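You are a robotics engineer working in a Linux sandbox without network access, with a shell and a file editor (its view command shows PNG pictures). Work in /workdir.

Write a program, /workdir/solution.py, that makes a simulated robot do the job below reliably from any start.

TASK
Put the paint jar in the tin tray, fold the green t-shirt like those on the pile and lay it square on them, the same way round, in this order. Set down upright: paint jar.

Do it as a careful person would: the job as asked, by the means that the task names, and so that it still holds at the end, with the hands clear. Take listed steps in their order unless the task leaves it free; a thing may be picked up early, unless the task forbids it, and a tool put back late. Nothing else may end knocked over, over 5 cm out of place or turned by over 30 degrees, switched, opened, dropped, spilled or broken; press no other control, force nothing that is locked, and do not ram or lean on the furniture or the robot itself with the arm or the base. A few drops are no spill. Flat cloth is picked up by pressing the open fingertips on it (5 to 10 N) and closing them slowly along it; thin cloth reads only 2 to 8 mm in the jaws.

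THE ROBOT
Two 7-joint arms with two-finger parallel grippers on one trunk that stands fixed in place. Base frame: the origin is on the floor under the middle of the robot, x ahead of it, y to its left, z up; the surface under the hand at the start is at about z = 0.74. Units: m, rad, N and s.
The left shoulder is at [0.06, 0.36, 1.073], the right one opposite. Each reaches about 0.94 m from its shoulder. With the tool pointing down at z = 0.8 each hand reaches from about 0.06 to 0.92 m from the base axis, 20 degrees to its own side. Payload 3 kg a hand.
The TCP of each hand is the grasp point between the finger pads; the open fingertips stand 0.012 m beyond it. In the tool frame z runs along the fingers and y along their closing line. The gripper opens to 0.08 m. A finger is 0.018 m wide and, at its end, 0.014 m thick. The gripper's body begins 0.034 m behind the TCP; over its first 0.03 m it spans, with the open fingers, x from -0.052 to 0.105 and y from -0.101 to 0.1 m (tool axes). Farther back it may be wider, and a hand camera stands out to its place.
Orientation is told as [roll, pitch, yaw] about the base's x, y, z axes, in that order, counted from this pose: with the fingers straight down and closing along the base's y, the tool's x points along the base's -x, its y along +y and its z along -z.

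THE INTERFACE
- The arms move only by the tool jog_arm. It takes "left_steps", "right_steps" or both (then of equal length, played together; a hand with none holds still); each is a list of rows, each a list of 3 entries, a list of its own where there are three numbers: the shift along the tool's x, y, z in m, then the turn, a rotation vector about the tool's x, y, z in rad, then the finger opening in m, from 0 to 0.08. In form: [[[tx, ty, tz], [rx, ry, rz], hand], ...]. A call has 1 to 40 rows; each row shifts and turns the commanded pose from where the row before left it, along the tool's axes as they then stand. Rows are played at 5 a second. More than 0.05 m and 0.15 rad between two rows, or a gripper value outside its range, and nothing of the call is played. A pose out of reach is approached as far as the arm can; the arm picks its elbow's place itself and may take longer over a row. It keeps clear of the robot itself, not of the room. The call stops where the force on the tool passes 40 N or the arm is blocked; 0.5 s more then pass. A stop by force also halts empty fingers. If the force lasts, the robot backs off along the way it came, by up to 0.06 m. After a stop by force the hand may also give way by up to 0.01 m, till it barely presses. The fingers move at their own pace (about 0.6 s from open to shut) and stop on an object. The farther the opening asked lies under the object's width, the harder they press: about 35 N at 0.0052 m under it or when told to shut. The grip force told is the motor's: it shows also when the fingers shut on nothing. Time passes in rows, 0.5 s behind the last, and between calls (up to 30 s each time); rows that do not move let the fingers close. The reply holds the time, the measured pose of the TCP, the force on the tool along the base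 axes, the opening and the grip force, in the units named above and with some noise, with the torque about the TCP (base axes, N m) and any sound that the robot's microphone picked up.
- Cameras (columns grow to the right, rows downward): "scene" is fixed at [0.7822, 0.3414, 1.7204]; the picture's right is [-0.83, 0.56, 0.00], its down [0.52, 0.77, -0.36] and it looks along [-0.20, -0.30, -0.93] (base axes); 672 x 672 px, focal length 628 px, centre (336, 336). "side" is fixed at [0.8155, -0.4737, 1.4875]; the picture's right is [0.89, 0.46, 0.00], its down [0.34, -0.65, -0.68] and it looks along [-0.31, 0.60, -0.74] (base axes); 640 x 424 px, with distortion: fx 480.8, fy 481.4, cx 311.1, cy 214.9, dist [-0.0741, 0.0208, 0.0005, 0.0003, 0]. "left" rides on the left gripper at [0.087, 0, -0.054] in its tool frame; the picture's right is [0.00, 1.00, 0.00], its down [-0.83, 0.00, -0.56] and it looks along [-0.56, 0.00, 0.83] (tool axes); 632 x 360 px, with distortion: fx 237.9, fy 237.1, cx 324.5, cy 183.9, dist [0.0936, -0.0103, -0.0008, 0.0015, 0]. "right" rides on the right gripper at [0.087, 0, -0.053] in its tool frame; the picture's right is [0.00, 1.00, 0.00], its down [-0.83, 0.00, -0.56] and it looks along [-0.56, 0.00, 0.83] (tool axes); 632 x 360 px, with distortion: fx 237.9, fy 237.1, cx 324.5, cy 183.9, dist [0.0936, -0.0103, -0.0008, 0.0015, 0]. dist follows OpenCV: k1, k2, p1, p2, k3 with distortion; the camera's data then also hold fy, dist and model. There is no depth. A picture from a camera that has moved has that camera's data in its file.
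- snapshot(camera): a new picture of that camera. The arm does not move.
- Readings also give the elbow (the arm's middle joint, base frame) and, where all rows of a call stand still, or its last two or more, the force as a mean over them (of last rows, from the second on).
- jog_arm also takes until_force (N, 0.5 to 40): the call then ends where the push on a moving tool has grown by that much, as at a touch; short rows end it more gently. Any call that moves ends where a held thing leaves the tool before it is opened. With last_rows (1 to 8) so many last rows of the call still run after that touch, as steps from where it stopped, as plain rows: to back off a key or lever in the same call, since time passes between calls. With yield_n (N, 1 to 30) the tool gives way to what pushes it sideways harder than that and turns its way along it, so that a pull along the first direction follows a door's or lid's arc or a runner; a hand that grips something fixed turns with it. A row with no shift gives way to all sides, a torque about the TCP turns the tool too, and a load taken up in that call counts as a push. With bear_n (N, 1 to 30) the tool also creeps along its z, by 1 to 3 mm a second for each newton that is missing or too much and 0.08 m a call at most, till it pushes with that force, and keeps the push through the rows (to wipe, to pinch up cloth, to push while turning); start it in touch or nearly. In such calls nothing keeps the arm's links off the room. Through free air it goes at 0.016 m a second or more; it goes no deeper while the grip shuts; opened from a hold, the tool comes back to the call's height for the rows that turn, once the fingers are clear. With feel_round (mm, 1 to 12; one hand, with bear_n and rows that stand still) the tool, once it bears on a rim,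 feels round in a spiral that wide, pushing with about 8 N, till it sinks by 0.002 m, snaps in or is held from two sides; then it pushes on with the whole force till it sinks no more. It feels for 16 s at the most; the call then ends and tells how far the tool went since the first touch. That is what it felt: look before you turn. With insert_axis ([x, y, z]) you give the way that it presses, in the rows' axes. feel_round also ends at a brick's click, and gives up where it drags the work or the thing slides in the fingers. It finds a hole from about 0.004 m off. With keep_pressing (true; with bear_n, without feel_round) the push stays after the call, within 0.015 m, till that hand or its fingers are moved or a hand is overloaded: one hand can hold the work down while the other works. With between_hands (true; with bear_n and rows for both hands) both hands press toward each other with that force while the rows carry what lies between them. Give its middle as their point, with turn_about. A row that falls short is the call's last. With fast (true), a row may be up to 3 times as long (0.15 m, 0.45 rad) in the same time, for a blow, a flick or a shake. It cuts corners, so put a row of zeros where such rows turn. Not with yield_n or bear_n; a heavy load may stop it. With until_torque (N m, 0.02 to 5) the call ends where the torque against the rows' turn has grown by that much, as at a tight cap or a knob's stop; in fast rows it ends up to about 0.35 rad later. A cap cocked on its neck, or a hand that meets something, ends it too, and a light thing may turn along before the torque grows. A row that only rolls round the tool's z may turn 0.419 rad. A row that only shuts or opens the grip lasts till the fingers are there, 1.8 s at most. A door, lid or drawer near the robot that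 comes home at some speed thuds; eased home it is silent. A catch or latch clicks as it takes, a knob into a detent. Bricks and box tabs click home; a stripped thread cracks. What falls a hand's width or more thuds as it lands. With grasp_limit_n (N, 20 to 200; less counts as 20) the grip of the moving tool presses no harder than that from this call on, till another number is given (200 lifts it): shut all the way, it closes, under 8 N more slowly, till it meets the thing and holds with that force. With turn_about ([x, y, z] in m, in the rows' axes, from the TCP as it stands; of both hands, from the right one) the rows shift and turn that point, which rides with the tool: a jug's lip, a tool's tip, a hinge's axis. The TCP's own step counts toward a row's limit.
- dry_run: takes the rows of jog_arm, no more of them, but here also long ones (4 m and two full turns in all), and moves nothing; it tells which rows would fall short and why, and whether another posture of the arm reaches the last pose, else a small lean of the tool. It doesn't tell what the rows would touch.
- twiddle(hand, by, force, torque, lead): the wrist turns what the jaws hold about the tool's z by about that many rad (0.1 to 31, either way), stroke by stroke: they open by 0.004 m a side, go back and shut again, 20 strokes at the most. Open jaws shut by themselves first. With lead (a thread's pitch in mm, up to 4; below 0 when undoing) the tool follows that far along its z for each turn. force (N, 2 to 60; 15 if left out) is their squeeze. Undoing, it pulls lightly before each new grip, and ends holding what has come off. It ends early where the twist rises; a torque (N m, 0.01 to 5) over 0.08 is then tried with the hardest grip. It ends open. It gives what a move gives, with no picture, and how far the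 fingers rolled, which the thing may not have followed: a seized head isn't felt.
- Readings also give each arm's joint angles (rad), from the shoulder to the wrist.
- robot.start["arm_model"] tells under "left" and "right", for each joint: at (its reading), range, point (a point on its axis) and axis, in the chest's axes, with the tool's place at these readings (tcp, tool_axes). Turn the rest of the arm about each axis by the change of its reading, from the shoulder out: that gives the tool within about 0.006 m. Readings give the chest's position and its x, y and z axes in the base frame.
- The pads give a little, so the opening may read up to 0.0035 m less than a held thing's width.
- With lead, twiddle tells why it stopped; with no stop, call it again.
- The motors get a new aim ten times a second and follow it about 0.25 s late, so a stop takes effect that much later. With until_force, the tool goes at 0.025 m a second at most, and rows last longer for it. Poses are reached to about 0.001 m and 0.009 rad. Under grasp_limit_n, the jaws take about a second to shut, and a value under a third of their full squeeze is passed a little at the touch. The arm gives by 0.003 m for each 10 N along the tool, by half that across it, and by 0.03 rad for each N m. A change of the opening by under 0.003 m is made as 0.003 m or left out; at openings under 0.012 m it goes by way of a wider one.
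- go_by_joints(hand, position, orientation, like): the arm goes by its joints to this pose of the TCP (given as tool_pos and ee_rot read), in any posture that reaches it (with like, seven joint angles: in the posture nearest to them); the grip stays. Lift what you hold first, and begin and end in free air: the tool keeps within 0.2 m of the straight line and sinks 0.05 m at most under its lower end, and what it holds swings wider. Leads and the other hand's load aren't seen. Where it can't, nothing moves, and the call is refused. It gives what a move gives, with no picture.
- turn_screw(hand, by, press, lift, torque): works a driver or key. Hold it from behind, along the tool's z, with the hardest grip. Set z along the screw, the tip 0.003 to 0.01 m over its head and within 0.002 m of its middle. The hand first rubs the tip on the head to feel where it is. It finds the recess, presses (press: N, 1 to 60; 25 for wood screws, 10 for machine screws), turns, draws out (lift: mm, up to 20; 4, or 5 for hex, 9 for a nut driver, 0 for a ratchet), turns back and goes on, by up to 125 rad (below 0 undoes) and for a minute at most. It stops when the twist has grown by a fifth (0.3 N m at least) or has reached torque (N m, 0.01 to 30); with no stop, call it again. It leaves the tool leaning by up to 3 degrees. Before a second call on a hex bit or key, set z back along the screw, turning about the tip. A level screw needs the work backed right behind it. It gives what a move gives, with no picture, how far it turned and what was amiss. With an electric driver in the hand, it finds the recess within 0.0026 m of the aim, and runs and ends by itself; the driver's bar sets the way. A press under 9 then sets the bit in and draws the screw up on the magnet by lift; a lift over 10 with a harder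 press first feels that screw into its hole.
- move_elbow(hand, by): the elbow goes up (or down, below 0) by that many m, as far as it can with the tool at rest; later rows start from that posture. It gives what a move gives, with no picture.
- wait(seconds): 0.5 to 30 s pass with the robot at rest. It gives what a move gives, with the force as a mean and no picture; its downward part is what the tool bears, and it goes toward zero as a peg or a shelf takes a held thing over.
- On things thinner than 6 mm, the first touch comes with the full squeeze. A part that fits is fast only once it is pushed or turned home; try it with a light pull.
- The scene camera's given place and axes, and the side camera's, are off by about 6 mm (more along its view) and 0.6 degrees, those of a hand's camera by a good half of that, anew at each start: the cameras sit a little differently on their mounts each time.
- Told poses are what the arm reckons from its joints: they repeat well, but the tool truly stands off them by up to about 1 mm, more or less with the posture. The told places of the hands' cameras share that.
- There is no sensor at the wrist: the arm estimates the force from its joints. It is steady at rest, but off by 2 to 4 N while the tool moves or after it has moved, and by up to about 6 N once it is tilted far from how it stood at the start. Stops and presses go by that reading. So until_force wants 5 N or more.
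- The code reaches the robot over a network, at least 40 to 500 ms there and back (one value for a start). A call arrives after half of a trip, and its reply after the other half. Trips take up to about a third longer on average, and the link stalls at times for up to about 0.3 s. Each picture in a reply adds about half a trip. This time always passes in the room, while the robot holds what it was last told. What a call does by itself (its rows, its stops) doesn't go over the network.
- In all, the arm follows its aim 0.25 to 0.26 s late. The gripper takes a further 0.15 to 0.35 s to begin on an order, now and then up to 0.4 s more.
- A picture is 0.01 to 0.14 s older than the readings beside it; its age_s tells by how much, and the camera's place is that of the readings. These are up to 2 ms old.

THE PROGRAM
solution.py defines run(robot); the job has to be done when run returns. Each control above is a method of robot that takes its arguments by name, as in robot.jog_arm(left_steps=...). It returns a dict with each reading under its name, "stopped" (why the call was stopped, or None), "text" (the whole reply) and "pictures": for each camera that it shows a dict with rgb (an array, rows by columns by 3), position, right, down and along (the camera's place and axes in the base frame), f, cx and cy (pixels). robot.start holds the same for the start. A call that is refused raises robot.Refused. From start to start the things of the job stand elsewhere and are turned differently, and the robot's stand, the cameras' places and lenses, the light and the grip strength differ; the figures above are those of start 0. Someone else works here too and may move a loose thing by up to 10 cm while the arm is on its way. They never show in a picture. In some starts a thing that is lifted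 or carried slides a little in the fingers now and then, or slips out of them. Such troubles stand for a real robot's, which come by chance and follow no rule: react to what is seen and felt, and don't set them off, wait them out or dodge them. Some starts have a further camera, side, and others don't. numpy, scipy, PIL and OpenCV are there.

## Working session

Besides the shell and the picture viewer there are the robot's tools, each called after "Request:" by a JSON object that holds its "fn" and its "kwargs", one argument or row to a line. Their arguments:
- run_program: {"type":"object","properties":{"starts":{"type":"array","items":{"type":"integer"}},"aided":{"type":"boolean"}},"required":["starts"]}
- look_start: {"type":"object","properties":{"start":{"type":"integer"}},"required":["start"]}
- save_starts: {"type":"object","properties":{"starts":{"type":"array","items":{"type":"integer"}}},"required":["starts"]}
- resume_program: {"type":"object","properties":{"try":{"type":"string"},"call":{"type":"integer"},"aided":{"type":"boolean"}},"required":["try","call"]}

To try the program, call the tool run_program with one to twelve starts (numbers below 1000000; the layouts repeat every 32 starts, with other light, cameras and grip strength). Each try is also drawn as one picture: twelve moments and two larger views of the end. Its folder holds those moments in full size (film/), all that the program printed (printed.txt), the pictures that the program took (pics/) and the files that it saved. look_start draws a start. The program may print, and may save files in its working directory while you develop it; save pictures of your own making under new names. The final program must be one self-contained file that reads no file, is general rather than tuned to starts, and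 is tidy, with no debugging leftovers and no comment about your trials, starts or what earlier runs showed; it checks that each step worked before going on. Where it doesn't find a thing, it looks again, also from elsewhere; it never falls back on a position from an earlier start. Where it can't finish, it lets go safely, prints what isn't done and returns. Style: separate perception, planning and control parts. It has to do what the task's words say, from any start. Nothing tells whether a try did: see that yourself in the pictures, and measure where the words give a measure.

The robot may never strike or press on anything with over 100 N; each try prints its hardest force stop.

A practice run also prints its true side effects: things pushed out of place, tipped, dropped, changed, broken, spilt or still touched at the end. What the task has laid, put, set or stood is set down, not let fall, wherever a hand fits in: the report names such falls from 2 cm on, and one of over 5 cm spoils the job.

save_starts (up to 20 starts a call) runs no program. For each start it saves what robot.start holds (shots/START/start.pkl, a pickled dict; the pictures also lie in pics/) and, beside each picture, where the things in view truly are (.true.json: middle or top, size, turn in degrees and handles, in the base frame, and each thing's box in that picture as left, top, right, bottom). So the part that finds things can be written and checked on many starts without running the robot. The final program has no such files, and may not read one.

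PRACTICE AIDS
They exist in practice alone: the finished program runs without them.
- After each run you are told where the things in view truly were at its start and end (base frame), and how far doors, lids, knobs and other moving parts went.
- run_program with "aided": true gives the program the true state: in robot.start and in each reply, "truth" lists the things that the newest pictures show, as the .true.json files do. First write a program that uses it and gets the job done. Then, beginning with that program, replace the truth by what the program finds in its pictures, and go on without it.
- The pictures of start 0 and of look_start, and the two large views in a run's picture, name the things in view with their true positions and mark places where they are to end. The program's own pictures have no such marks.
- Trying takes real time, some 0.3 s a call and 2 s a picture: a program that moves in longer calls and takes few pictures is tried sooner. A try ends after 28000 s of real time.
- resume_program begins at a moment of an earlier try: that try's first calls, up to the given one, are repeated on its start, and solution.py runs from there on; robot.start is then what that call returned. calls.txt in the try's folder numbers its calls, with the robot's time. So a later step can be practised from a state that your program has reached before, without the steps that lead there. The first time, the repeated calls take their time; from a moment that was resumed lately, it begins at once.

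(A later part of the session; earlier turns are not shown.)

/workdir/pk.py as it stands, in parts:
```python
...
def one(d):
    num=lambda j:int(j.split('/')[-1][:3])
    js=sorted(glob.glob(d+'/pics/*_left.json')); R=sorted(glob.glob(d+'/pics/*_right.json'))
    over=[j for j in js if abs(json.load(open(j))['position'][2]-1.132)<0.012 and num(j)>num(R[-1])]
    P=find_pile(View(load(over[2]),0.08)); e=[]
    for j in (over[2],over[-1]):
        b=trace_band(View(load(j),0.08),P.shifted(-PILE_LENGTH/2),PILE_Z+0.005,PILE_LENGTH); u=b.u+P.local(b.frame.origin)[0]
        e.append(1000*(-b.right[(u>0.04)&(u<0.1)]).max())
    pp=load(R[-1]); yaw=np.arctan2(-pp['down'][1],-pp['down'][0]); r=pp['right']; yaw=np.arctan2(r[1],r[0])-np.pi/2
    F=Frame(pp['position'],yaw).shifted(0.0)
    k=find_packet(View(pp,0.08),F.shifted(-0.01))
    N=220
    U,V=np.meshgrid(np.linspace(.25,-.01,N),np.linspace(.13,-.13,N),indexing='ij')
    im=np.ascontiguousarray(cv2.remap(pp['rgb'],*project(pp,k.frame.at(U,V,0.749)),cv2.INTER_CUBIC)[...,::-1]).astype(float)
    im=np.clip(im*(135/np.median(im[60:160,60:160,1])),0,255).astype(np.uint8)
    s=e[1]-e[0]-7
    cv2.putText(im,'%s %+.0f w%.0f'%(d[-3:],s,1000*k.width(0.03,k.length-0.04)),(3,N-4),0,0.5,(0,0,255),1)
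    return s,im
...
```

Request:
{"fn": "run_program", "kwargs": {
  "starts": [428,435,436,430,405,406,407,408,409,410,412,413]
}}

```text
start 428: the program ran to its end; ended at 147 s after 87 calls; force stops 0; side effects: none; picture: runs/059_start428/film.png
truly, at the start (base frame, m): paint jar middle [0.801, 0.166, 0.764], turned 95.0 degrees; tin tray top [0.859, 0.311, 0.744], turned -101.0 degrees; green t-shirt middle [0.641, -0.193, 0.742], its own corners (two of the hem, then the upper outer ends) [[0.419, -0.371, 0.742], [0.401, -0.039, 0.742], [0.742, 0.065, 0.744], [0.769, -0.439, 0.743]], the middle of its top edge [0.844, -0.182, 0.742], 100% lying open; folded green t-shirt middle [0.572, 0.329, 0.771], turned -89.0 degrees; folded green t-shirt middle [0.571, 0.32, 0.75], turned -91.0 degrees
truly, at the end (base frame, m): paint jar middle [0.856, 0.31, 0.768], turned 95.0 degrees; tin tray top [0.859, 0.311, 0.744], turned -101.0 degrees; green t-shirt middle [0.558, 0.332, 0.795], its own corners (two of the hem, then the upper outer ends) [[0.655, 0.366, 0.783], [0.664, 0.264, 0.788], [0.597, 0.298, 0.795], [0.571, 0.344, 0.783]], the middle of its top edge [0.666, 0.338, 0.785], 27% lying open; folded green t-shirt middle [0.572, 0.329, 0.771], turned -89.0 degrees; folded green t-shirt middle [0.571, 0.32, 0.75], turned -91.0 degrees

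start 435: the program ran to its end; ended at 192 s after 93 calls; force stops 0; side effects: none; picture: runs/059_start435/film.png
truly, at the start (base frame, m): paint jar middle [0.795, 0.205, 0.764], turned -115.0 degrees; tin tray top [0.767, 0.369, 0.744], turned -86.0 degrees; green t-shirt middle [0.633, -0.155, 0.742], its own corners (two of the hem, then the upper outer ends) [[0.475, -0.393, 0.742], [0.357, -0.081, 0.742], [0.651, 0.122, 0.743], [0.829, -0.351, 0.743]], the middle of its top edge [0.822, -0.083, 0.742], 100% lying open; folded green t-shirt middle [0.486, 0.224, 0.771], turned -84.0 degrees; folded green t-shirt middle [0.488, 0.219, 0.75], turned -87.0 degrees
truly, at the end (base frame, m): paint jar middle [0.767, 0.37, 0.768], turned -116.0 degrees; tin tray top [0.767, 0.369, 0.744], turned -86.0 degrees; green t-shirt middle [0.472, 0.219, 0.794], its own corners (two of the hem, then the upper outer ends) [[0.566, 0.265, 0.783], [0.573, 0.172, 0.788], [0.513, 0.2, 0.787], [0.451, 0.197, 0.783]], the middle of its top edge [0.577, 0.243, 0.785], 27% lying open; folded green t-shirt middle [0.486, 0.224, 0.771], turned -85.0 degrees; folded green t-shirt middle [0.488, 0.219, 0.75], turned -87.0 degrees

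start 436: the program ran to its end; ended at 180 s after 99 calls; force stops 0; side effects: none; picture: runs/059_start436/film.png
truly, at the start (base frame, m): paint jar middle [0.787, 0.154, 0.764], turned 171.0 degrees; tin tray top [0.82, 0.343, 0.744], turned -57.0 degrees; green t-shirt middle [0.605, -0.183, 0.742], its own corners (two of the hem, then the upper outer ends) [[0.379, -0.357, 0.742], [0.368, -0.025, 0.742], [0.711, 0.073, 0.743], [0.729, -0.431, 0.743]], the middle of its top edge [0.808, -0.176, 0.742], 100% lying open; folded green t-shirt middle [0.516, 0.228, 0.771], turned -81.0 degrees; folded green t-shirt middle [0.518, 0.226, 0.75], turned -83.0 degrees; tin tray middle [0.82, 0.343, 0.75], turned -57.0 degrees
truly, at the end (base frame, m): paint jar middle [0.821, 0.346, 0.768], turned 171.0 degrees; tin tray top [0.82, 0.343, 0.744], turned -57.0 degrees; green t-shirt middle [0.507, 0.225, 0.794], its own corners (two of the hem, then the upper outer ends) [[0.587, 0.306, 0.783], [0.606, 0.166, 0.788], [0.546, 0.204, 0.787], [0.519, 0.206, 0.783]], the middle of its top edge [0.616, 0.244, 0.786], 28% lying open; folded green t-shirt middle [0.516, 0.228, 0.771], turned -81.0 degrees; folded green t-shirt middle [0.518, 0.226, 0.75], turned -83.0 degrees

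start 430: the program ran to its end; ended at 166 s after 98 calls; force stops 0; side effects: none; picture: runs/059_start430/film.png
truly, at the start (base frame, m): paint jar middle [0.68, 0.15, 0.764], turned -93.0 degrees; tin tray top [0.707, 0.37, 0.744], turned -91.0 degrees; green t-shirt middle [0.554, -0.136, 0.742], its own corners (two of the hem, then the upper outer ends) [[0.327, -0.308, 0.742], [0.318, 0.024, 0.742], [0.662, 0.119, 0.743], [0.675, -0.385, 0.743]], the middle of its top edge [0.757, -0.131, 0.742], 100% lying open; folded green t-shirt middle [0.483, 0.363, 0.771], turned -93.0 degrees; folded green t-shirt middle [0.481, 0.351, 0.75], turned -96.0 degrees; tin tray middle [0.707, 0.37, 0.75], turned -91.0 degrees
truly, at the end (base frame, m): paint jar middle [0.702, 0.371, 0.768], turned -93.0 degrees; tin tray top [0.707, 0.37, 0.744], turned -91.0 degrees; green t-shirt middle [0.474, 0.37, 0.793], its own corners (two of the hem, then the upper outer ends) [[0.579, 0.407, 0.783], [0.554, 0.295, 0.79], [0.513, 0.416, 0.795], [0.482, 0.318, 0.783]], the middle of its top edge [0.582, 0.368, 0.788], 26% lying open; folded green t-shirt middle [0.483, 0.363, 0.771], turned -93.0 degrees; folded green t-shirt middle [0.481, 0.351, 0.75], turned -96.0 degrees

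start 405: the program ran to its end; ended at 163 s after 86 calls; force stops 0; side effects: none; picture: runs/059_start405/film.png
truly, at the start (base frame, m): paint jar middle [0.758, 0.176, 0.764], turned 106.0 degrees; tin tray top [0.853, 0.301, 0.744], turned -98.0 degrees; green t-shirt middle [0.608, -0.168, 0.742], its own corners (two of the hem, then the upper outer ends) [[0.387, -0.348, 0.742], [0.367, -0.016, 0.742], [0.706, 0.091, 0.743], [0.738, -0.412, 0.743]], the middle of its top edge [0.81, -0.155, 0.742], 100% lying open; folded green t-shirt middle [0.512, 0.299, 0.771], turned -81.0 degrees; folded green t-shirt middle [0.514, 0.297, 0.75], turned -83.0 degrees; tin tray middle [0.853, 0.301, 0.75], turned -98.0 degrees
truly, at the end (base frame, m): paint jar middle [0.851, 0.304, 0.768], turned 106.0 degrees; tin tray top [0.853, 0.301, 0.744], turned -98.0 degrees; green t-shirt middle [0.501, 0.296, 0.794], its own corners (two of the hem, then the upper outer ends) [[0.593, 0.349, 0.783], [0.591, 0.241, 0.787], [0.544, 0.271, 0.8], [0.523, 0.248, 0.783]], the middle of its top edge [0.609, 0.32, 0.783], 26% lying open; folded green t-shirt middle [0.512, 0.299, 0.771], turned -81.0 degrees; folded green t-shirt middle [0.514, 0.297, 0.75], turned -83.0 degrees

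start 406: the program ran to its end; ended at 170 s after 93 calls; force stops 0; side effects: none; picture: runs/059_start406/film.png
truly, at the start (base frame, m): paint jar middle [0.78, 0.175, 0.764], turned -163.0 degrees; tin tray top [0.663, 0.377, 0.744], turned -60.0 degrees; green t-shirt middle [0.55, -0.16, 0.742], its own corners (two of the hem, then the upper outer ends) [[0.294, -0.286, 0.742], [0.35, 0.043, 0.742], [0.705, 0.069, 0.743], [0.621, -0.428, 0.743]], the middle of its top edge [0.75, -0.194, 0.742], 100% lying open; tin tray middle [0.663, 0.377, 0.75], turned -60.0 degrees; folded green t-shirt middle [0.418, 0.286, 0.771], turned -95.0 degrees; folded green t-shirt middle [0.416, 0.273, 0.75], turned -97.0 degrees
truly, at the end (base frame, m): paint jar middle [0.659, 0.378, 0.768], turned -164.0 degrees; tin tray top [0.663, 0.377, 0.744], turned -60.0 degrees; green t-shirt middle [0.407, 0.282, 0.794], its own corners (two of the hem, then the upper outer ends) [[0.515, 0.328, 0.783], [0.495, 0.202, 0.787], [0.418, 0.291, 0.791], [0.418, 0.231, 0.783]], the middle of its top edge [0.516, 0.28, 0.788], 27% lying open; folded green t-shirt middle [0.418, 0.286, 0.771], turned -95.0 degrees; folded green t-shirt middle [0.416, 0.273, 0.75], turned -97.0 degrees; tin tray middle [0.663, 0.377, 0.75], turned -60.0 degrees

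start 407: the program ran to its end; ended at 213 s after 100 calls; force stops 0; side effects: none; picture: runs/059_start407/film.png
truly, at the start (base frame, m): paint jar middle [0.707, 0.155, 0.764], turned -31.0 degrees; tin tray top [0.85, 0.328, 0.744], turned -54.0 degrees; green t-shirt middle [0.675, -0.161, 0.742], its own corners (two of the hem, then the upper outer ends) [[0.443, -0.327, 0.742], [0.444, 0.006, 0.742], [0.79, 0.091, 0.743], [0.789, -0.414, 0.743]], the middle of its top edge [0.878, -0.162, 0.742], 100% lying open; folded green t-shirt middle [0.506, 0.234, 0.771], turned -82.0 degrees; folded green t-shirt middle [0.508, 0.231, 0.75], turned -85.0 degrees
truly, at the end (base frame, m): paint jar middle [0.85, 0.326, 0.768], turned -30.0 degrees; tin tray top [0.85, 0.328, 0.744], turned -54.0 degrees; green t-shirt middle [0.492, 0.234, 0.795], its own corners (two of the hem, then the upper outer ends) [[0.567, 0.26, 0.783], [0.597, 0.177, 0.788], [0.514, 0.291, 0.804], [0.496, 0.246, 0.787]], the middle of its top edge [0.601, 0.246, 0.784], 26% lying open; folded green t-shirt middle [0.506, 0.234, 0.771], turned -82.0 degrees; folded green t-shirt middle [0.508, 0.231, 0.75], turned -85.0 degrees

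start 408: the program ran to its end; ended at 165 s after 87 calls; force stops 0; side effects: none; picture: runs/059_start408/film.png
truly, at the start (base frame, m): paint jar middle [0.785, 0.175, 0.764], turned 89.0 degrees; tin tray top [0.817, 0.362, 0.744], turned -107.0 degrees; green t-shirt middle [0.657, -0.148, 0.742], its own corners (two of the hem, then the upper outer ends) [[0.493, -0.381, 0.742], [0.383, -0.067, 0.742], [0.682, 0.128, 0.743], [0.848, -0.349, 0.743]], the middle of its top edge [0.848, -0.081, 0.742], 100% lying open; folded green t-shirt middle [0.524, 0.378, 0.771], turned -80.0 degrees; folded green t-shirt middle [0.526, 0.376, 0.75], turned -82.0 degrees; tin tray middle [0.817, 0.362, 0.75], turned -107.0 degrees
truly, at the end (base frame, m): paint jar middle [0.819, 0.358, 0.768], turned 88.0 degrees; tin tray top [0.817, 0.362, 0.744], turned -107.0 degrees; green t-shirt middle [0.514, 0.38, 0.794], its own corners (two of the hem, then the upper outer ends) [[0.61, 0.453, 0.783], [0.612, 0.329, 0.788], [0.526, 0.401, 0.792], [0.537, 0.336, 0.783]], the middle of its top edge [0.619, 0.406, 0.785], 27% lying open; folded green t-shirt middle [0.524, 0.378, 0.771], turned -80.0 degrees; folded green t-shirt middle [0.526, 0.376, 0.75], turned -82.0 degrees

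start 409: the program ran to its end; ended at 198 s after 114 calls; force stops 0; side effects: none; picture: runs/059_start409/film.png
truly, at the start (base frame, m): paint jar middle [0.701, 0.183, 0.764], turned 18.0 degrees; tin tray top [0.723, 0.324, 0.744], turned -75.0 degrees; green t-shirt middle [0.511, -0.137, 0.742], its own corners (two of the hem, then the upper outer ends) [[0.273, -0.295, 0.742], [0.286, 0.038, 0.742], [0.636, 0.11, 0.743], [0.616, -0.394, 0.743]], the middle of its top edge [0.714, -0.145, 0.742], 100% lying open; folded green t-shirt middle [0.431, 0.298, 0.771], turned -86.0 degrees; folded green t-shirt middle [0.433, 0.292, 0.75], turned -88.0 degrees; tin tray middle [0.723, 0.324, 0.75], turned -75.0 degrees
truly, at the end (base frame, m): paint jar middle [0.724, 0.323, 0.768], turned 19.0 degrees; tin tray top [0.723, 0.324, 0.744], turned -75.0 degrees; green t-shirt middle [0.415, 0.291, 0.795], its own corners (two of the hem, then the upper outer ends) [[0.49, 0.321, 0.783], [0.498, 0.253, 0.787], [0.467, 0.262, 0.798], [0.433, 0.236, 0.782]], the middle of its top edge [0.524, 0.315, 0.783], 26% lying open; folded green t-shirt middle [0.431, 0.298, 0.771], turned -86.0 degrees; folded green t-shirt middle [0.433, 0.292, 0.75], turned -88.0 degrees
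Taking the jar again: stopped in row 1 (left hand): the held thing left the tool; the commanded pose is now the measured one

start 410: the program ran to its end; ended at 183 s after 101 calls; force stops 0; side effects: none; picture: runs/059_start410/film.png
truly, at the start (base frame, m): paint jar middle [0.741, 0.125, 0.764], turned 115.0 degrees; tin tray top [0.786, 0.355, 0.744], turned -85.0 degrees; green t-shirt middle [0.622, -0.169, 0.742], its own corners (two of the hem, then the upper outer ends) [[0.374, -0.31, 0.742], [0.409, 0.021, 0.742], [0.763, 0.07, 0.743], [0.71, -0.432, 0.743]], the middle of its top edge [0.824, -0.19, 0.742], 100% lying open; folded green t-shirt middle [0.482, 0.374, 0.771], turned -99.0 degrees; folded green t-shirt middle [0.479, 0.36, 0.75], turned -101.0 degrees; tin tray middle [0.786, 0.355, 0.75], turned -85.0 degrees
truly, at the end (base frame, m): paint jar middle [0.788, 0.359, 0.768], turned 116.0 degrees; tin tray top [0.786, 0.355, 0.744], turned -85.0 degrees; green t-shirt middle [0.476, 0.376, 0.793], its own corners (two of the hem, then the upper outer ends) [[0.59, 0.433, 0.783], [0.559, 0.294, 0.788], [0.516, 0.367, 0.791], [0.515, 0.347, 0.783]], the middle of its top edge [0.583, 0.356, 0.783], 28% lying open; folded green t-shirt middle [0.482, 0.374, 0.771], turned -99.0 degrees; folded green t-shirt middle [0.479, 0.36, 0.75], turned -101.0 degrees

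start 412: the program ran to its end; ended at 165 s after 95 calls; force stops 0; side effects: none; picture: runs/059_start412/film.png
truly, at the start (base frame, m): paint jar middle [0.674, 0.169, 0.764], turned 141.0 degrees; tin tray top [0.675, 0.388, 0.744], turned -114.0 degrees; green t-shirt middle [0.529, -0.177, 0.742], its own corners (two of the hem, then the upper outer ends) [[0.3, -0.347, 0.742], [0.295, -0.014, 0.742], [0.64, 0.077, 0.743], [0.648, -0.428, 0.743]], the middle of its top edge [0.732, -0.174, 0.742], 100% lying open; folded green t-shirt middle [0.43, 0.283, 0.771], turned -102.0 degrees; tin tray middle [0.675, 0.388, 0.75], turned -114.0 degrees; folded green t-shirt middle [0.427, 0.272, 0.75], turned -105.0 degrees
truly, at the end (base frame, m): paint jar middle [0.673, 0.389, 0.768], turned 140.0 degrees; tin tray top [0.675, 0.388, 0.744], turned -114.0 degrees; green t-shirt middle [0.414, 0.282, 0.793], its own corners (two of the hem, then the upper outer ends) [[0.535, 0.332, 0.783], [0.49, 0.195, 0.788], [0.435, 0.249, 0.789], [0.418, 0.236, 0.783]], the middle of its top edge [0.523, 0.272, 0.788], 28% lying open; folded green t-shirt middle [0.43, 0.283, 0.771], turned -102.0 degrees; folded green t-shirt middle [0.427, 0.272, 0.75], turned -105.0 degrees

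start 413: the program ran to its end; ended at 156 s after 92 calls; force stops 0; side effects: none; picture: runs/059_start413/film.png
truly, at the start (base frame, m): paint jar middle [0.724, 0.197, 0.764], turned -137.0 degrees; tin tray top [0.811, 0.34, 0.744], turned -79.0 degrees; green t-shirt middle [0.668, -0.168, 0.742], its own corners (two of the hem, then the upper outer ends) [[0.435, -0.333, 0.742], [0.438, 0.0, 0.742], [0.785, 0.083, 0.743], [0.781, -0.422, 0.743]], the middle of its top edge [0.871, -0.17, 0.742], 100% lying open; folded green t-shirt middle [0.568, 0.385, 0.771], turned -78.0 degrees; folded green t-shirt middle [0.57, 0.383, 0.75], turned -81.0 degrees; tin tray middle [0.811, 0.34, 0.75], turned -79.0 degrees
truly, at the end (base frame, m): paint jar middle [0.811, 0.334, 0.768], turned -137.0 degrees; tin tray top [0.811, 0.34, 0.744], turned -79.0 degrees; green t-shirt middle [0.556, 0.385, 0.793], its own corners (two of the hem, then the upper outer ends) [[0.646, 0.487, 0.781], [0.663, 0.324, 0.788], [0.578, 0.43, 0.791], [0.588, 0.363, 0.783]], the middle of its top edge [0.663, 0.408, 0.785], 29% lying open; folded green t-shirt middle [0.568, 0.385, 0.771], turned -78.0 degrees; folded green t-shirt middle [0.57, 0.383, 0.75], turned -81.0 degrees
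```

```bash
cd /workdir; cp -r src src_059; python3 prof.py 059 | cut -c1-120; python3 fv.py last >/dev/null; grep -H . runs/059_*/printed.txt
```

```text
059_405  R0 -12 -10  -8  -7  -8 | R1   0   0  -1  -2  -1 || L0 -12  -9  -7  -6  -6 | L1  -6  -3  -2  -0   1   P (0.5116,
059_406  R0 -14 -12 -10  -9 -12 | R1   0   2   3   3   5 || L0 -13  -9  -9  -8  -9 | L1  -7  -6  -3  -3  -2   P (0.4181,
059_407  R0 -12 -10  -8  -7  -9 | R1   1   2   2   1  -1 || L0 -12  -8  -7  -6  -6 | L1  -8  -6  -6  -3  -2   P (0.5056,
059_408  R0 -12 -10  -8  -7  -8 | R1  -6  -6  -5  -5  -6 || L0 -12  -8  -8  -6  -6 | L1   2   5   7   8   9   P (0.5248,
059_409  R0 -14 -12 -10  -9 -12 | R1   0   2   2  -2  -3 || L0 -14 -10  -9  -8  -8 | L1 -15 -11  -8  -7  -4   P (0.4271,
059_410  R0  -9 -17 -13  -5 -14 | R1  -9 -17 -13  -5 -14 || L0  41  41  39  35  27 | L1  41  41  39  35  27   P (0.5061,
059_412  R0 -11  -9  -7  -5  -6 | R1  10   5   6   9   9 || L0 -11  -8  -6  -5  -5 | L1  -3  -0   3   5   6   P (0.4366,
059_413  R0 -12 -10  -8  -7  -8 | R1   0   1   1   1   2 || L0 -13  -9  -7  -6  -6 | L1   7  11  13  15  16   P (0.5649,
059_428  R0 -14 -11  -9  -8 -11 | R1   4   2  -1  -3  -3 || L0 -14 -10  -8  -7  -7 | L1   7   8   9  10   9   P (0.5725,
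059_430  R0 -11  -9  -7  -6  -7 | R1 -11  -9  -7  -6  -4 || L0 -11  -8  -6  -5  -5 | L1   4   6   6   7   8   P (0.4811,
059_435  R0 -13 -10  -8  -7  -9 | R1   3   1  -2  -1  -1 || L0 -13  -9  -8  -7  -6 | L1  -6  -3  -1   1   2   P (0.4836,
059_436  R0  33  38  39  39  37 | R1  33  38  39  39  37 || L0  -2  -3 -15  -1  -7 | L1  -2  -3 -15  -1  -7   P (0.5337,
runs/059_start409/printed.txt:Taking the jar again: stopped in row 1 (left hand): the held thing left the tool; the commanded pose is now the measured one
```

View /workdir/tmp/a.png

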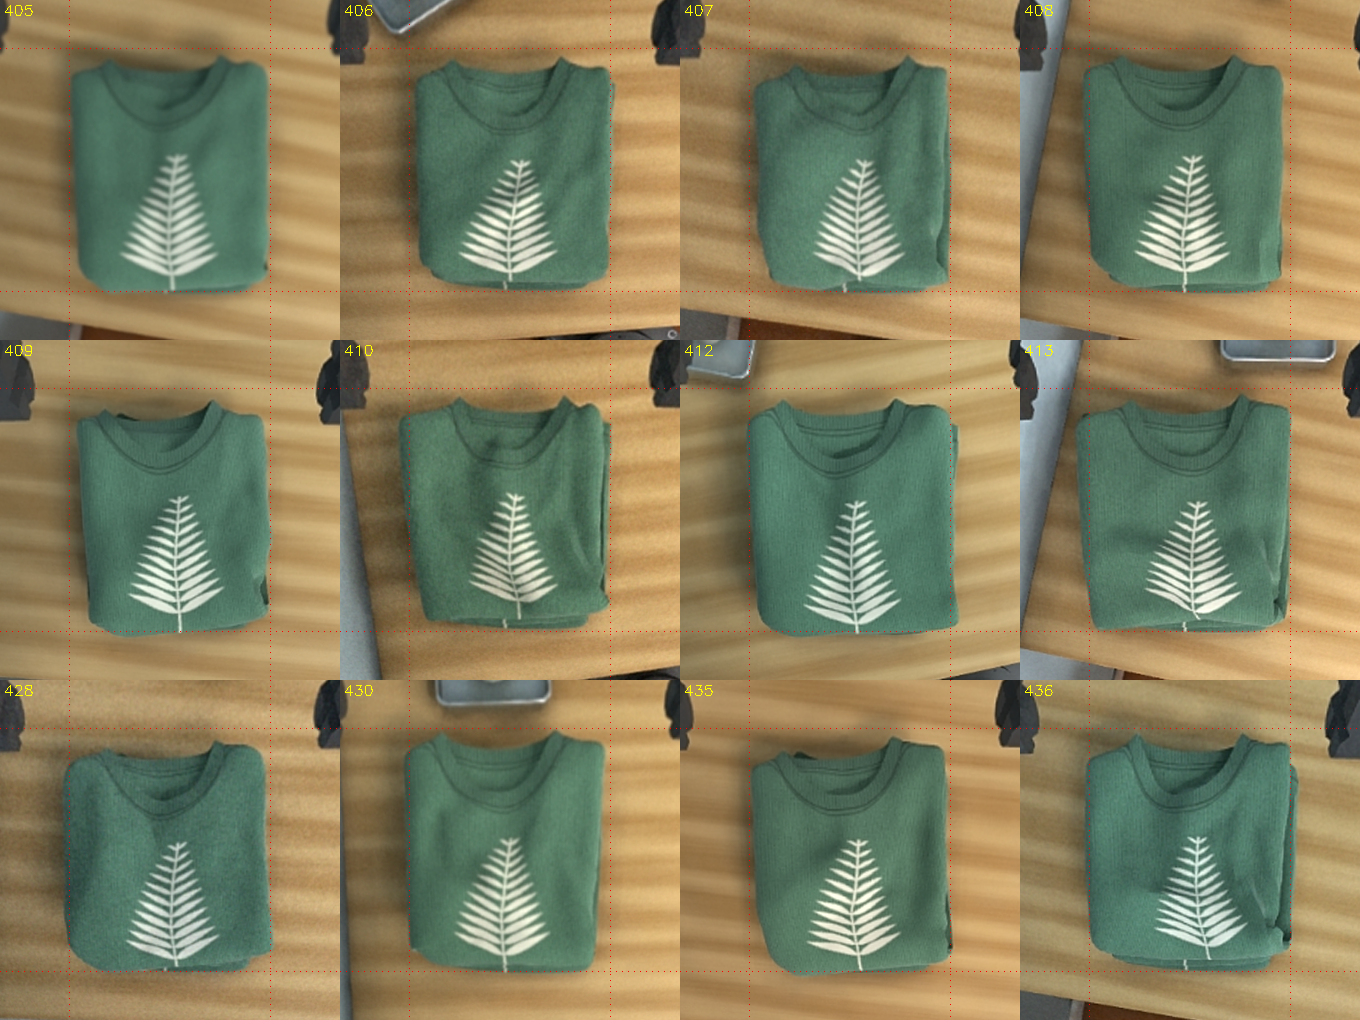

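```bash
cd /workdir; sed -i 's/and num(j)>num(R\[-1\])\]/and num(j)>num(R[2])]/' prof.py pk.py; python3 prof.py 059_start410 059_start436 | cut -c1-110; for s in 410 436; do ls runs/059_start$s/pics | grep 'png' | grep -v scene | grep -v side | tr '\n' ' ' | sed 's/.png//g' | cut -c1-2000 | tail -c 330; echo; sed -n 50,80p runs/059_start$s/calls.txt | awk '{printf "%s:%s%s ",$1,$2,substr($4,1,1)}'; echo; done; python3 fv.py 059 410,436
```

```text
059_410  R0 -15 -13 -11  -9 -12 | R1   0  -2  -1   2   2 || L0 -14 -10  -9  -9  -9 | L1  -5   5   9  12  14   
059_436  R0 -14 -12 -10  -8 -11 | R1   2   5   6   9   9 || L0 -13 -10  -9  -8  -8 | L1   3   6   7   7   6   
000_left 000_right 002_left 003_left 004_left 007_left 009_left 016_left 022_left 023_left 024_right 026_right 029_right 031_right 050_right 063_right 065_left 068_left 070_left 081_right 088_left 098_left 116_left 123_left 125_left 126_left 

50:89.1j 51:89.3s 52:92.6j 53:92.8s 54:94.0j 55:94.2s 56:95.7g 57:98.5j 58:100.2j 59:102.7j 60:104.2j 61:106.8j 62:111.2j 63:111.3s 64:114.4j 65:116.0j 66:118.5j 67:121.8j 68:123.6j 69:123.9s 70:130.5j 71:134.7j 72:137.3j 73:139.2j 74:141.2g 75:144.5g 76:145.9j 77:146.1s 78:148.1j 79:150.6j 80:152.9j 
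000_left 000_right 002_left 003_left 004_left 006_left 009_left 016_left 022_left 023_left 024_right 026_right 029_right 031_right 049_right 062_right 064_left 067_left 069_left 078_right 086_left 097_left 114_left 120_left 123_left 124_left 

50:87.8j 51:87.9s 52:91.1j 53:91.2s 54:92.1j 55:92.3s 56:95.5j 57:97.8j 58:100.2j 59:101.7j 60:104.2j 61:108.0j 62:108.2s 63:110.6j 64:112.1j 65:114.6j 66:120.8j 67:123.2j 68:123.3s 69:129.8j 70:134.4j 71:137.0j 72:139.2j 73:141.4g 74:144.2g 75:145.6j 76:145.7s 77:147.6j 78:150.0j 79:152.3j 80:153.1j 
   410 print off u   6 v   6 yaw   7 | beyond pile: near  -1 far   5 right   7 left  18
   436 print off u   2 v   4 yaw  10 | beyond pile: near  -0 far   7 right  13 left  10
```

View /workdir/tmp/a.png

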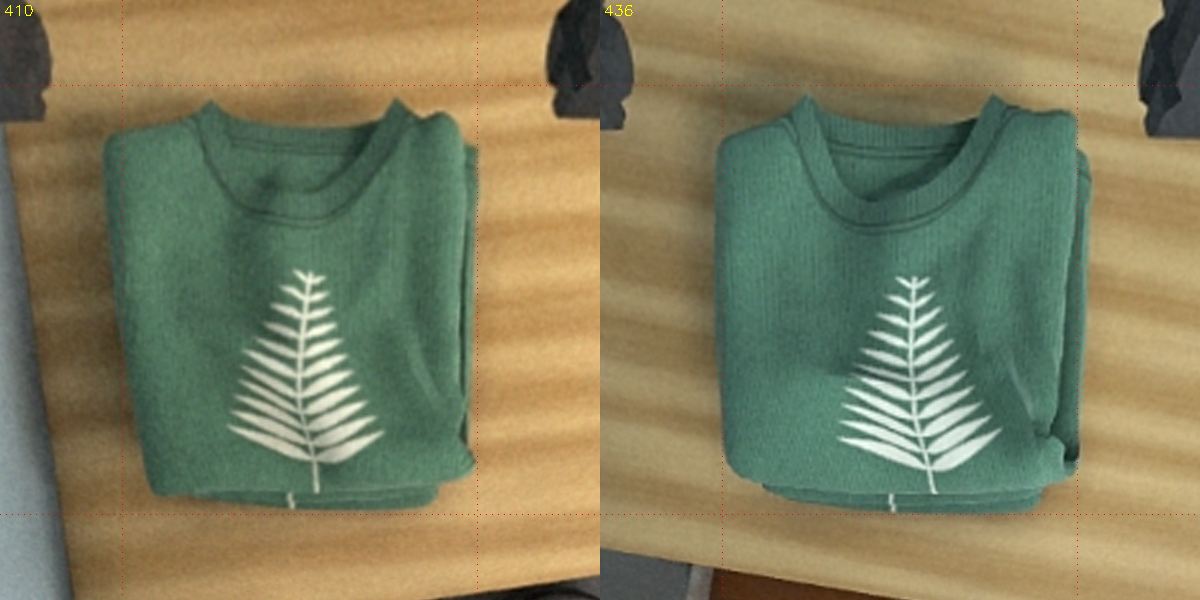

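Request:
{"fn": "run_program", "kwargs": {
  "starts": [414,415,416,417,419,420,421,422,427,429,434,443]
}}

```text
start 414: the program ran to its end; ended at 147 s after 86 calls; force stops 0; side effects: none; picture: runs/060_start414/film.png
truly, at the start (base frame, m): paint jar middle [0.715, 0.168, 0.764], turned -178.0 degrees; tin tray top [0.843, 0.34, 0.744], turned -130.0 degrees; green t-shirt middle [0.599, -0.16, 0.742], its own corners (two of the hem, then the upper outer ends) [[0.381, -0.344, 0.742], [0.355, -0.012, 0.742], [0.694, 0.1, 0.743], [0.733, -0.403, 0.743]], the middle of its top edge [0.801, -0.145, 0.742], 100% lying open; folded green t-shirt middle [0.529, 0.238, 0.771], turned -77.0 degrees; folded green t-shirt middle [0.531, 0.236, 0.75], turned -79.0 degrees
truly, at the end (base frame, m): paint jar middle [0.842, 0.337, 0.768], turned -178.0 degrees; tin tray top [0.843, 0.34, 0.744], turned -130.0 degrees; green t-shirt middle [0.516, 0.23, 0.794], its own corners (two of the hem, then the upper outer ends) [[0.6, 0.289, 0.783], [0.622, 0.186, 0.789], [0.534, 0.275, 0.794], [0.539, 0.183, 0.783]], the middle of its top edge [0.624, 0.265, 0.785], 27% lying open; folded green t-shirt middle [0.529, 0.238, 0.771], turned -77.0 degrees; folded green t-shirt middle [0.531, 0.236, 0.75], turned -79.0 degrees

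start 415: the program ran to its end; ended at 166 s after 88 calls; force stops 0; side effects: none; picture: runs/060_start415/film.png
truly, at the start (base frame, m): paint jar middle [0.769, 0.119, 0.764], turned 55.0 degrees; tin tray top [0.719, 0.353, 0.744], turned -125.0 degrees; green t-shirt middle [0.55, -0.159, 0.742], its own corners (two of the hem, then the upper outer ends) [[0.341, -0.353, 0.742], [0.3, -0.023, 0.742], [0.633, 0.105, 0.743], [0.695, -0.395, 0.743]], the middle of its top edge [0.751, -0.134, 0.742], 100% lying open; folded green t-shirt middle [0.419, 0.309, 0.771], turned -93.0 degrees; folded green t-shirt middle [0.417, 0.298, 0.75], turned -96.0 degrees; tin tray middle [0.719, 0.353, 0.75], turned -125.0 degrees
truly, at the end (base frame, m): paint jar middle [0.722, 0.354, 0.768], turned 55.0 degrees; tin tray top [0.719, 0.353, 0.744], turned -125.0 degrees; green t-shirt middle [0.411, 0.308, 0.794], its own corners (two of the hem, then the upper outer ends) [[0.523, 0.353, 0.783], [0.5, 0.226, 0.789], [0.44, 0.287, 0.791], [0.425, 0.25, 0.784]], the middle of its top edge [0.517, 0.315, 0.79], 26% lying open; folded green t-shirt middle [0.419, 0.309, 0.771], turned -93.0 degrees; folded green t-shirt middle [0.417, 0.298, 0.75], turned -96.0 degrees

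start 416: the program ran to its end; ended at 154 s after 91 calls; force stops 0; side effects: none; picture: runs/060_start416/film.png
truly, at the start (base frame, m): paint jar middle [0.762, 0.219, 0.764], turned -107.0 degrees; tin tray top [0.775, 0.363, 0.744], turned -75.0 degrees; green t-shirt middle [0.687, -0.167, 0.742], its own corners (two of the hem, then the upper outer ends) [[0.455, -0.332, 0.742], [0.456, 0.001, 0.742], [0.803, 0.085, 0.743], [0.801, -0.42, 0.743]], the middle of its top edge [0.89, -0.168, 0.742], 100% lying open; folded green t-shirt middle [0.506, 0.278, 0.771], turned -92.0 degrees; folded green t-shirt middle [0.504, 0.267, 0.75], turned -94.0 degrees; tin tray middle [0.775, 0.363, 0.75], turned -75.0 degrees
truly, at the end (base frame, m): paint jar middle [0.77, 0.363, 0.768], turned -107.0 degrees; tin tray top [0.775, 0.363, 0.744], turned -75.0 degrees; green t-shirt middle [0.49, 0.282, 0.793], its own corners (two of the hem, then the upper outer ends) [[0.588, 0.323, 0.783], [0.587, 0.224, 0.787], [0.535, 0.249, 0.795], [0.496, 0.234, 0.783]], the middle of its top edge [0.6, 0.29, 0.787], 26% lying open; folded green t-shirt middle [0.506, 0.278, 0.771], turned -92.0 degrees; folded green t-shirt middle [0.504, 0.267, 0.75], turned -94.0 degrees

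start 417: the program ran to its end; ended at 193 s after 101 calls; force stops 0; side effects: none; picture: runs/060_start417/film.png
truly, at the start (base frame, m): paint jar middle [0.612, 0.181, 0.764], turned -23.0 degrees; tin tray top [0.837, 0.258, 0.744], turned -104.0 degrees; green t-shirt middle [0.628, -0.182, 0.742], its own corners (two of the hem, then the upper outer ends) [[0.427, -0.384, 0.742], [0.372, -0.056, 0.742], [0.7, 0.086, 0.743], [0.782, -0.412, 0.743]], the middle of its top edge [0.828, -0.149, 0.742], 100% lying open; folded green t-shirt middle [0.538, 0.379, 0.771], turned -89.0 degrees; folded green t-shirt middle [0.537, 0.37, 0.75], turned -92.0 degrees; tin tray middle [0.837, 0.258, 0.75], turned -104.0 degrees
truly, at the end (base frame, m): paint jar middle [0.835, 0.258, 0.768], turned -26.0 degrees; tin tray top [0.837, 0.258, 0.744], turned -104.0 degrees; green t-shirt middle [0.522, 0.373, 0.794], its own corners (two of the hem, then the upper outer ends) [[0.627, 0.452, 0.783], [0.616, 0.319, 0.787], [0.569, 0.339, 0.797], [0.52, 0.336, 0.783]], the middle of its top edge [0.63, 0.39, 0.787], 27% lying open; folded green t-shirt middle [0.538, 0.379, 0.771], turned -89.0 degrees; folded green t-shirt middle [0.537, 0.37, 0.75], turned -92.0 degrees

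start 419: the program ran to its end; ended at 158 s after 88 calls; force stops 0; side effects: none; picture: runs/060_start419/film.png
truly, at the start (base frame, m): paint jar middle [0.785, 0.201, 0.764], turned 78.0 degrees; tin tray top [0.752, 0.381, 0.744], turned -112.0 degrees; green t-shirt middle [0.645, -0.192, 0.742], its own corners (two of the hem, then the upper outer ends) [[0.434, -0.384, 0.742], [0.396, -0.054, 0.742], [0.73, 0.071, 0.743], [0.788, -0.43, 0.743]], the middle of its top edge [0.846, -0.169, 0.742], 100% lying open; folded green t-shirt middle [0.518, 0.344, 0.771], turned -99.0 degrees; folded green t-shirt middle [0.514, 0.331, 0.75], turned -102.0 degrees; tin tray middle [0.752, 0.381, 0.75], turned -112.0 degrees
truly, at the end (base frame, m): paint jar middle [0.753, 0.382, 0.768], turned 78.0 degrees; tin tray top [0.752, 0.381, 0.744], turned -112.0 degrees; green t-shirt middle [0.505, 0.352, 0.793], its own corners (two of the hem, then the upper outer ends) [[0.615, 0.382, 0.783], [0.595, 0.28, 0.789], [0.543, 0.317, 0.796], [0.502, 0.307, 0.783]], the middle of its top edge [0.615, 0.346, 0.788], 27% lying open; folded green t-shirt middle [0.518, 0.344, 0.771], turned -99.0 degrees; folded green t-shirt middle [0.514, 0.331, 0.75], turned -102.0 degrees

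start 420: the program ran to its end; ended at 162 s after 102 calls; force stops 0; side effects: none; picture: runs/060_start420/film.png
truly, at the start (base frame, m): paint jar middle [0.697, 0.277, 0.764], turned -109.0 degrees; tin tray top [0.767, 0.484, 0.744], turned -104.0 degrees; green t-shirt middle [0.614, -0.089, 0.742], its own corners (two of the hem, then the upper outer ends) [[0.4, -0.278, 0.742], [0.367, 0.054, 0.742], [0.704, 0.173, 0.743], [0.753, -0.329, 0.743]], the middle of its top edge [0.816, -0.07, 0.742], 100% lying open; folded green t-shirt middle [0.498, 0.408, 0.771], turned -90.0 degrees; folded green t-shirt middle [0.496, 0.399, 0.75], turned -93.0 degrees; tin tray middle [0.767, 0.484, 0.75], turned -104.0 degrees
truly, at the end (base frame, m): paint jar middle [0.765, 0.487, 0.768], turned -109.0 degrees; tin tray top [0.767, 0.484, 0.744], turned -104.0 degrees; green t-shirt middle [0.489, 0.41, 0.793], its own corners (two of the hem, then the upper outer ends) [[0.589, 0.451, 0.783], [0.578, 0.338, 0.785], [0.507, 0.45, 0.795], [0.512, 0.35, 0.783]], the middle of its top edge [0.601, 0.429, 0.783], 27% lying open; folded green t-shirt middle [0.498, 0.408, 0.771], turned -90.0 degrees; folded green t-shirt middle [0.496, 0.399, 0.75], turned -93.0 degrees; tin tray middle [0.767, 0.484, 0.75], turned -104.0 degrees

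start 421: the program ran to its end; ended at 186 s after 92 calls; force stops 0; side effects: none; picture: runs/060_start421/film.png
truly, at the start (base frame, m): paint jar middle [0.752, 0.16, 0.764], turned 116.0 degrees; tin tray top [0.812, 0.373, 0.744], turned -120.0 degrees; green t-shirt middle [0.717, -0.141, 0.742], its own corners (two of the hem, then the upper outer ends) [[0.47, -0.282, 0.742], [0.504, 0.049, 0.742], [0.857, 0.099, 0.743], [0.805, -0.403, 0.743]], the middle of its top edge [0.919, -0.161, 0.742], 100% lying open; folded green t-shirt middle [0.568, 0.3, 0.771], turned -79.0 degrees; folded green t-shirt middle [0.57, 0.298, 0.75], turned -81.0 degrees; tin tray middle [0.812, 0.373, 0.75], turned -120.0 degrees
truly, at the end (base frame, m): paint jar middle [0.812, 0.368, 0.768], turned 117.0 degrees; tin tray top [0.812, 0.373, 0.744], turned -120.0 degrees; green t-shirt middle [0.557, 0.295, 0.793], its own corners (two of the hem, then the upper outer ends) [[0.653, 0.359, 0.783], [0.668, 0.25, 0.788], [0.57, 0.34, 0.795], [0.593, 0.252, 0.783]], the middle of its top edge [0.663, 0.32, 0.786], 27% lying open; folded green t-shirt middle [0.568, 0.3, 0.771], turned -79.0 degrees; folded green t-shirt middle [0.57, 0.298, 0.75], turned -81.0 degrees

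start 422: the program ran to its end; ended at 166 s after 97 calls; force stops 0; side effects: none; picture: runs/060_start422/film.png
truly, at the start (base frame, m): paint jar middle [0.791, 0.128, 0.764], turned 72.0 degrees; tin tray top [0.811, 0.346, 0.744], turned -66.0 degrees; green t-shirt middle [0.639, -0.169, 0.742], its own corners (two of the hem, then the upper outer ends) [[0.447, -0.38, 0.742], [0.378, -0.054, 0.742], [0.699, 0.102, 0.743], [0.803, -0.392, 0.743]], the middle of its top edge [0.837, -0.127, 0.742], 100% lying open; folded green t-shirt middle [0.528, 0.242, 0.771], turned -99.0 degrees; folded green t-shirt middle [0.524, 0.229, 0.75], turned -102.0 degrees; tin tray middle [0.811, 0.346, 0.75], turned -66.0 degrees
truly, at the end (base frame, m): paint jar middle [0.8, 0.352, 0.768], turned 72.0 degrees; tin tray top [0.811, 0.346, 0.744], turned -66.0 degrees; green t-shirt middle [0.519, 0.238, 0.794], its own corners (two of the hem, then the upper outer ends) [[0.635, 0.27, 0.783], [0.595, 0.148, 0.788], [0.531, 0.229, 0.793], [0.498, 0.206, 0.783]], the middle of its top edge [0.624, 0.227, 0.789], 26% lying open; folded green t-shirt middle [0.528, 0.242, 0.771], turned -99.0 degrees; folded green t-shirt middle [0.524, 0.229, 0.75], turned -102.0 degrees

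start 427: the program ran to its end; ended at 206 s after 131 calls; force stops 0; side effects: none; picture: runs/060_start427/film.png
truly, at the start (base frame, m): paint jar middle [0.64, 0.182, 0.764], turned 101.0 degrees; tin tray top [0.83, 0.35, 0.744], turned -85.0 degrees; green t-shirt middle [0.701, -0.177, 0.742], its own corners (two of the hem, then the upper outer ends) [[0.46, -0.329, 0.742], [0.48, 0.003, 0.742], [0.83, 0.069, 0.743], [0.801, -0.435, 0.743]], the middle of its top edge [0.904, -0.188, 0.742], 100% lying open; folded green t-shirt middle [0.567, 0.358, 0.771], turned -99.0 degrees; folded green t-shirt middle [0.564, 0.345, 0.75], turned -102.0 degrees
truly, at the end (base frame, m): paint jar middle [0.828, 0.357, 0.768], turned 99.0 degrees; tin tray top [0.83, 0.35, 0.744], turned -85.0 degrees; green t-shirt middle [0.559, 0.358, 0.794], its own corners (two of the hem, then the upper outer ends) [[0.677, 0.397, 0.783], [0.641, 0.278, 0.788], [0.575, 0.36, 0.793], [0.584, 0.297, 0.783]], the middle of its top edge [0.666, 0.35, 0.789], 26% lying open; folded green t-shirt middle [0.567, 0.358, 0.771], turned -99.0 degrees; folded green t-shirt middle [0.564, 0.345, 0.75], turned -102.0 degrees
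Taking the jar again: stopped in row 8 (left hand): the held thing left the tool; the commanded pose is now the measured one
Taking the jar again: stopped in row 3 (left hand): the held thing left the tool; the commanded pose is now the measured one

start 429: the program ran to its end; ended at 198 s after 100 calls; force stops 0; side effects: none; picture: runs/060_start429/film.png
truly, at the start (base frame, m): paint jar middle [0.626, 0.203, 0.764], turned -127.0 degrees; tin tray top [0.683, 0.376, 0.744], turned -113.0 degrees; green t-shirt middle [0.494, -0.108, 0.742], its own corners (two of the hem, then the upper outer ends) [[0.27, -0.284, 0.742], [0.256, 0.049, 0.742], [0.598, 0.149, 0.743], [0.619, -0.355, 0.743]], the middle of its top edge [0.697, -0.099, 0.742], 100% lying open; folded green t-shirt middle [0.426, 0.287, 0.771], turned -96.0 degrees; folded green t-shirt middle [0.424, 0.273, 0.75], turned -99.0 degrees; tin tray middle [0.683, 0.376, 0.75], turned -113.0 degrees
truly, at the end (base frame, m): paint jar middle [0.68, 0.373, 0.768], turned -127.0 degrees; tin tray top [0.683, 0.376, 0.744], turned -113.0 degrees; green t-shirt middle [0.416, 0.274, 0.794], its own corners (two of the hem, then the upper outer ends) [[0.522, 0.337, 0.783], [0.519, 0.213, 0.786], [0.44, 0.262, 0.786], [0.406, 0.26, 0.783]], the middle of its top edge [0.521, 0.271, 0.79], 27% lying open; folded green t-shirt middle [0.426, 0.287, 0.771], turned -96.0 degrees; folded green t-shirt middle [0.424, 0.273, 0.75], turned -99.0 degrees

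start 434: the program ran to its end; ended at 165 s after 97 calls; force stops 0; side effects: none; picture: runs/060_start434/film.png
truly, at the start (base frame, m): paint jar middle [0.766, 0.198, 0.764], turned 83.0 degrees; tin tray top [0.766, 0.307, 0.744], turned -100.0 degrees; green t-shirt middle [0.646, -0.152, 0.742], its own corners (two of the hem, then the upper outer ends) [[0.417, -0.323, 0.742], [0.412, 0.01, 0.742], [0.757, 0.102, 0.743], [0.765, -0.402, 0.743]], the middle of its top edge [0.849, -0.149, 0.742], 100% lying open; folded green t-shirt middle [0.539, 0.298, 0.771], turned -90.0 degrees; folded green t-shirt middle [0.538, 0.289, 0.75], turned -93.0 degrees; tin tray middle [0.766, 0.307, 0.75], turned -100.0 degrees
truly, at the end (base frame, m): paint jar middle [0.766, 0.308, 0.768], turned 83.0 degrees; tin tray top [0.766, 0.307, 0.744], turned -100.0 degrees; green t-shirt middle [0.525, 0.3, 0.793], its own corners (two of the hem, then the upper outer ends) [[0.623, 0.35, 0.783], [0.616, 0.231, 0.788], [0.548, 0.283, 0.791], [0.542, 0.25, 0.783]], the middle of its top edge [0.636, 0.305, 0.787], 27% lying open; folded green t-shirt middle [0.539, 0.298, 0.771], turned -90.0 degrees; folded green t-shirt middle [0.538, 0.289, 0.75], turned -93.0 degrees

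start 443: the program ran to its end; ended at 214 s after 112 calls; force stops 0; side effects: none; picture: runs/060_start443/film.png
truly, at the start (base frame, m): paint jar middle [0.711, 0.314, 0.764], turned 139.0 degrees; tin tray top [0.84, 0.388, 0.744], turned -116.0 degrees; green t-shirt middle [0.669, -0.074, 0.742], its own corners (two of the hem, then the upper outer ends) [[0.436, -0.239, 0.742], [0.439, 0.094, 0.742], [0.786, 0.177, 0.743], [0.782, -0.327, 0.743]], the middle of its top edge [0.872, -0.076, 0.742], 100% lying open; folded green t-shirt middle [0.576, 0.492, 0.771], turned -81.0 degrees; folded green t-shirt middle [0.578, 0.49, 0.75], turned -84.0 degrees; tin tray middle [0.84, 0.388, 0.75], turned -116.0 degrees
truly, at the end (base frame, m): paint jar middle [0.839, 0.382, 0.768], turned 139.0 degrees; tin tray top [0.84, 0.388, 0.744], turned -116.0 degrees; green t-shirt middle [0.574, 0.491, 0.793], its own corners (two of the hem, then the upper outer ends) [[0.661, 0.56, 0.783], [0.684, 0.442, 0.789], [0.614, 0.486, 0.787], [0.589, 0.455, 0.783]], the middle of its top edge [0.682, 0.516, 0.791], 28% lying open; folded green t-shirt middle [0.588, 0.489, 0.771], turned -80.0 degrees
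```

```bash
cd /workdir; python3 prof.py 060 | cut -c1-110; python3 fv.py last >/dev/null; grep -H . runs/060_*/printed.txt | cut -c1-100; sed -n 1,58p runs/060_start427/calls.txt | awk '{printf "%s:%s%s ",$1,$2,substr($4,1,1)}'
```

```text
060_414  R0 -14 -12  -9  -8 -11 | R1   5   4   3   2   2 || L0 -14 -10  -9  -7  -7 | L1  -9  -7  -6  -4  -3   
060_415  R0 -13 -12  -9  -8 -11 | R1  -5  -5  -4  -4  -4 || L0 -13 -10  -8  -7  -7 | L1  -9  -5  -1  -0  -1   
060_416  R0  -9  -7  -6  -5  -5 | R1  -2  -3  -3  -5  -5 || L0 -11  -7  -5  -4  -3 | L1   1   7  11  14  15   
060_417  R0  -9  -7  -5  -4  -4 | R1  13  12   8   7   6 || L0 -10  -6  -5  -4  -4 | L1  -6  -1   4   9  10   
060_419  R0 -13 -11  -9  -8 -10 | R1  -9 -11  -9  -8 -10 || L0 -13 -10  -8  -7  -7 | L1   3   6   8  10  10   
060_420  R0 -11 -10  -8  -7  -8 | R1  -2  -4  -3  -3  -3 || L0 -12  -8  -7  -6  -6 | L1  -7  -3   2   7  10   
060_421  R0 -13 -11  -9  -7  -9 | R1  -1   0   1   1   2 || L0 -13  -9  -8  -7  -7 | L1  -8  -3  -1  -0   2   
060_422  R0 -10  -8  -6  -4  -6 | R1   4   4   6   9   9 || L0 -10  -6  -6  -5  -4 | L1  -4  -2  -2  -3  -2   
060_427  R0 -11  -9  -8  -7  -8 | R1  -6  -4  -1   2   3 || L0 -12  -8  -6  -5  -5 | L1 -10  -5  -2   3   6   
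060_429  R0 -11  -9  -7  -7  -8 | R1  24  22  15  11   9 || L0 -11  -8  -7  -6  -6 | L1 -12  -7  -2   1   2   
060_434  R0 -11  -9  -7  -6  -7 | R1  -3  -2  -1  -1   0 || L0 -11  -8  -6  -5  -5 | L1  -1   2   4   5   6   
060_443  R0 -13 -12  -9  -7 -10 | R1   0   1   1   1   0 || L0 -13 -11  -9  -8  -8 | L1  -1   2   4   7   8   
runs/060_start427/printed.txt:Taking the jar again: stopped in row 8 (left hand): the held thing lef
runs/060_start427/printed.txt:Taking the jar again: stopped in row 3 (left hand): the held thing lef
1:1.6j 2:1.7s 3:1.9s 4:2.2s 5:4.3j 6:4.4s 7:5.6j 8:5.7s 9:7.7j 10:9.8j 11:9.9s 12:10.1s 13:12.3j 14:12.4s 15:13.6j 16:13.7s 17:14.5j 18:16.5j 19:18.4j 20:19.5j 21:21.6j 22:24.2j 23:26.4j 24:26.4s 25:26.6s 26:28.7j 27:28.8s 28:30.0j 29:30.1s 30:31.0j 31:33.0j 32:34.6j 33:36.1j 34:38.9j 35:41.0j 36:41.1s 37:41.3s 38:43.4j 39:43.5s 40:44.7j 41:44.7s 42:45.6j 43:47.5j 44:49.4j 45:50.6j 46:52.5j 47:52.6s 48:54.9j 49:57.8j 50:60.5j 51:60.6s 52:60.8s 53:61.1s 54:64.3j 55:64.3s 56:67.9j 57:68.0s 58:69.2j 
```

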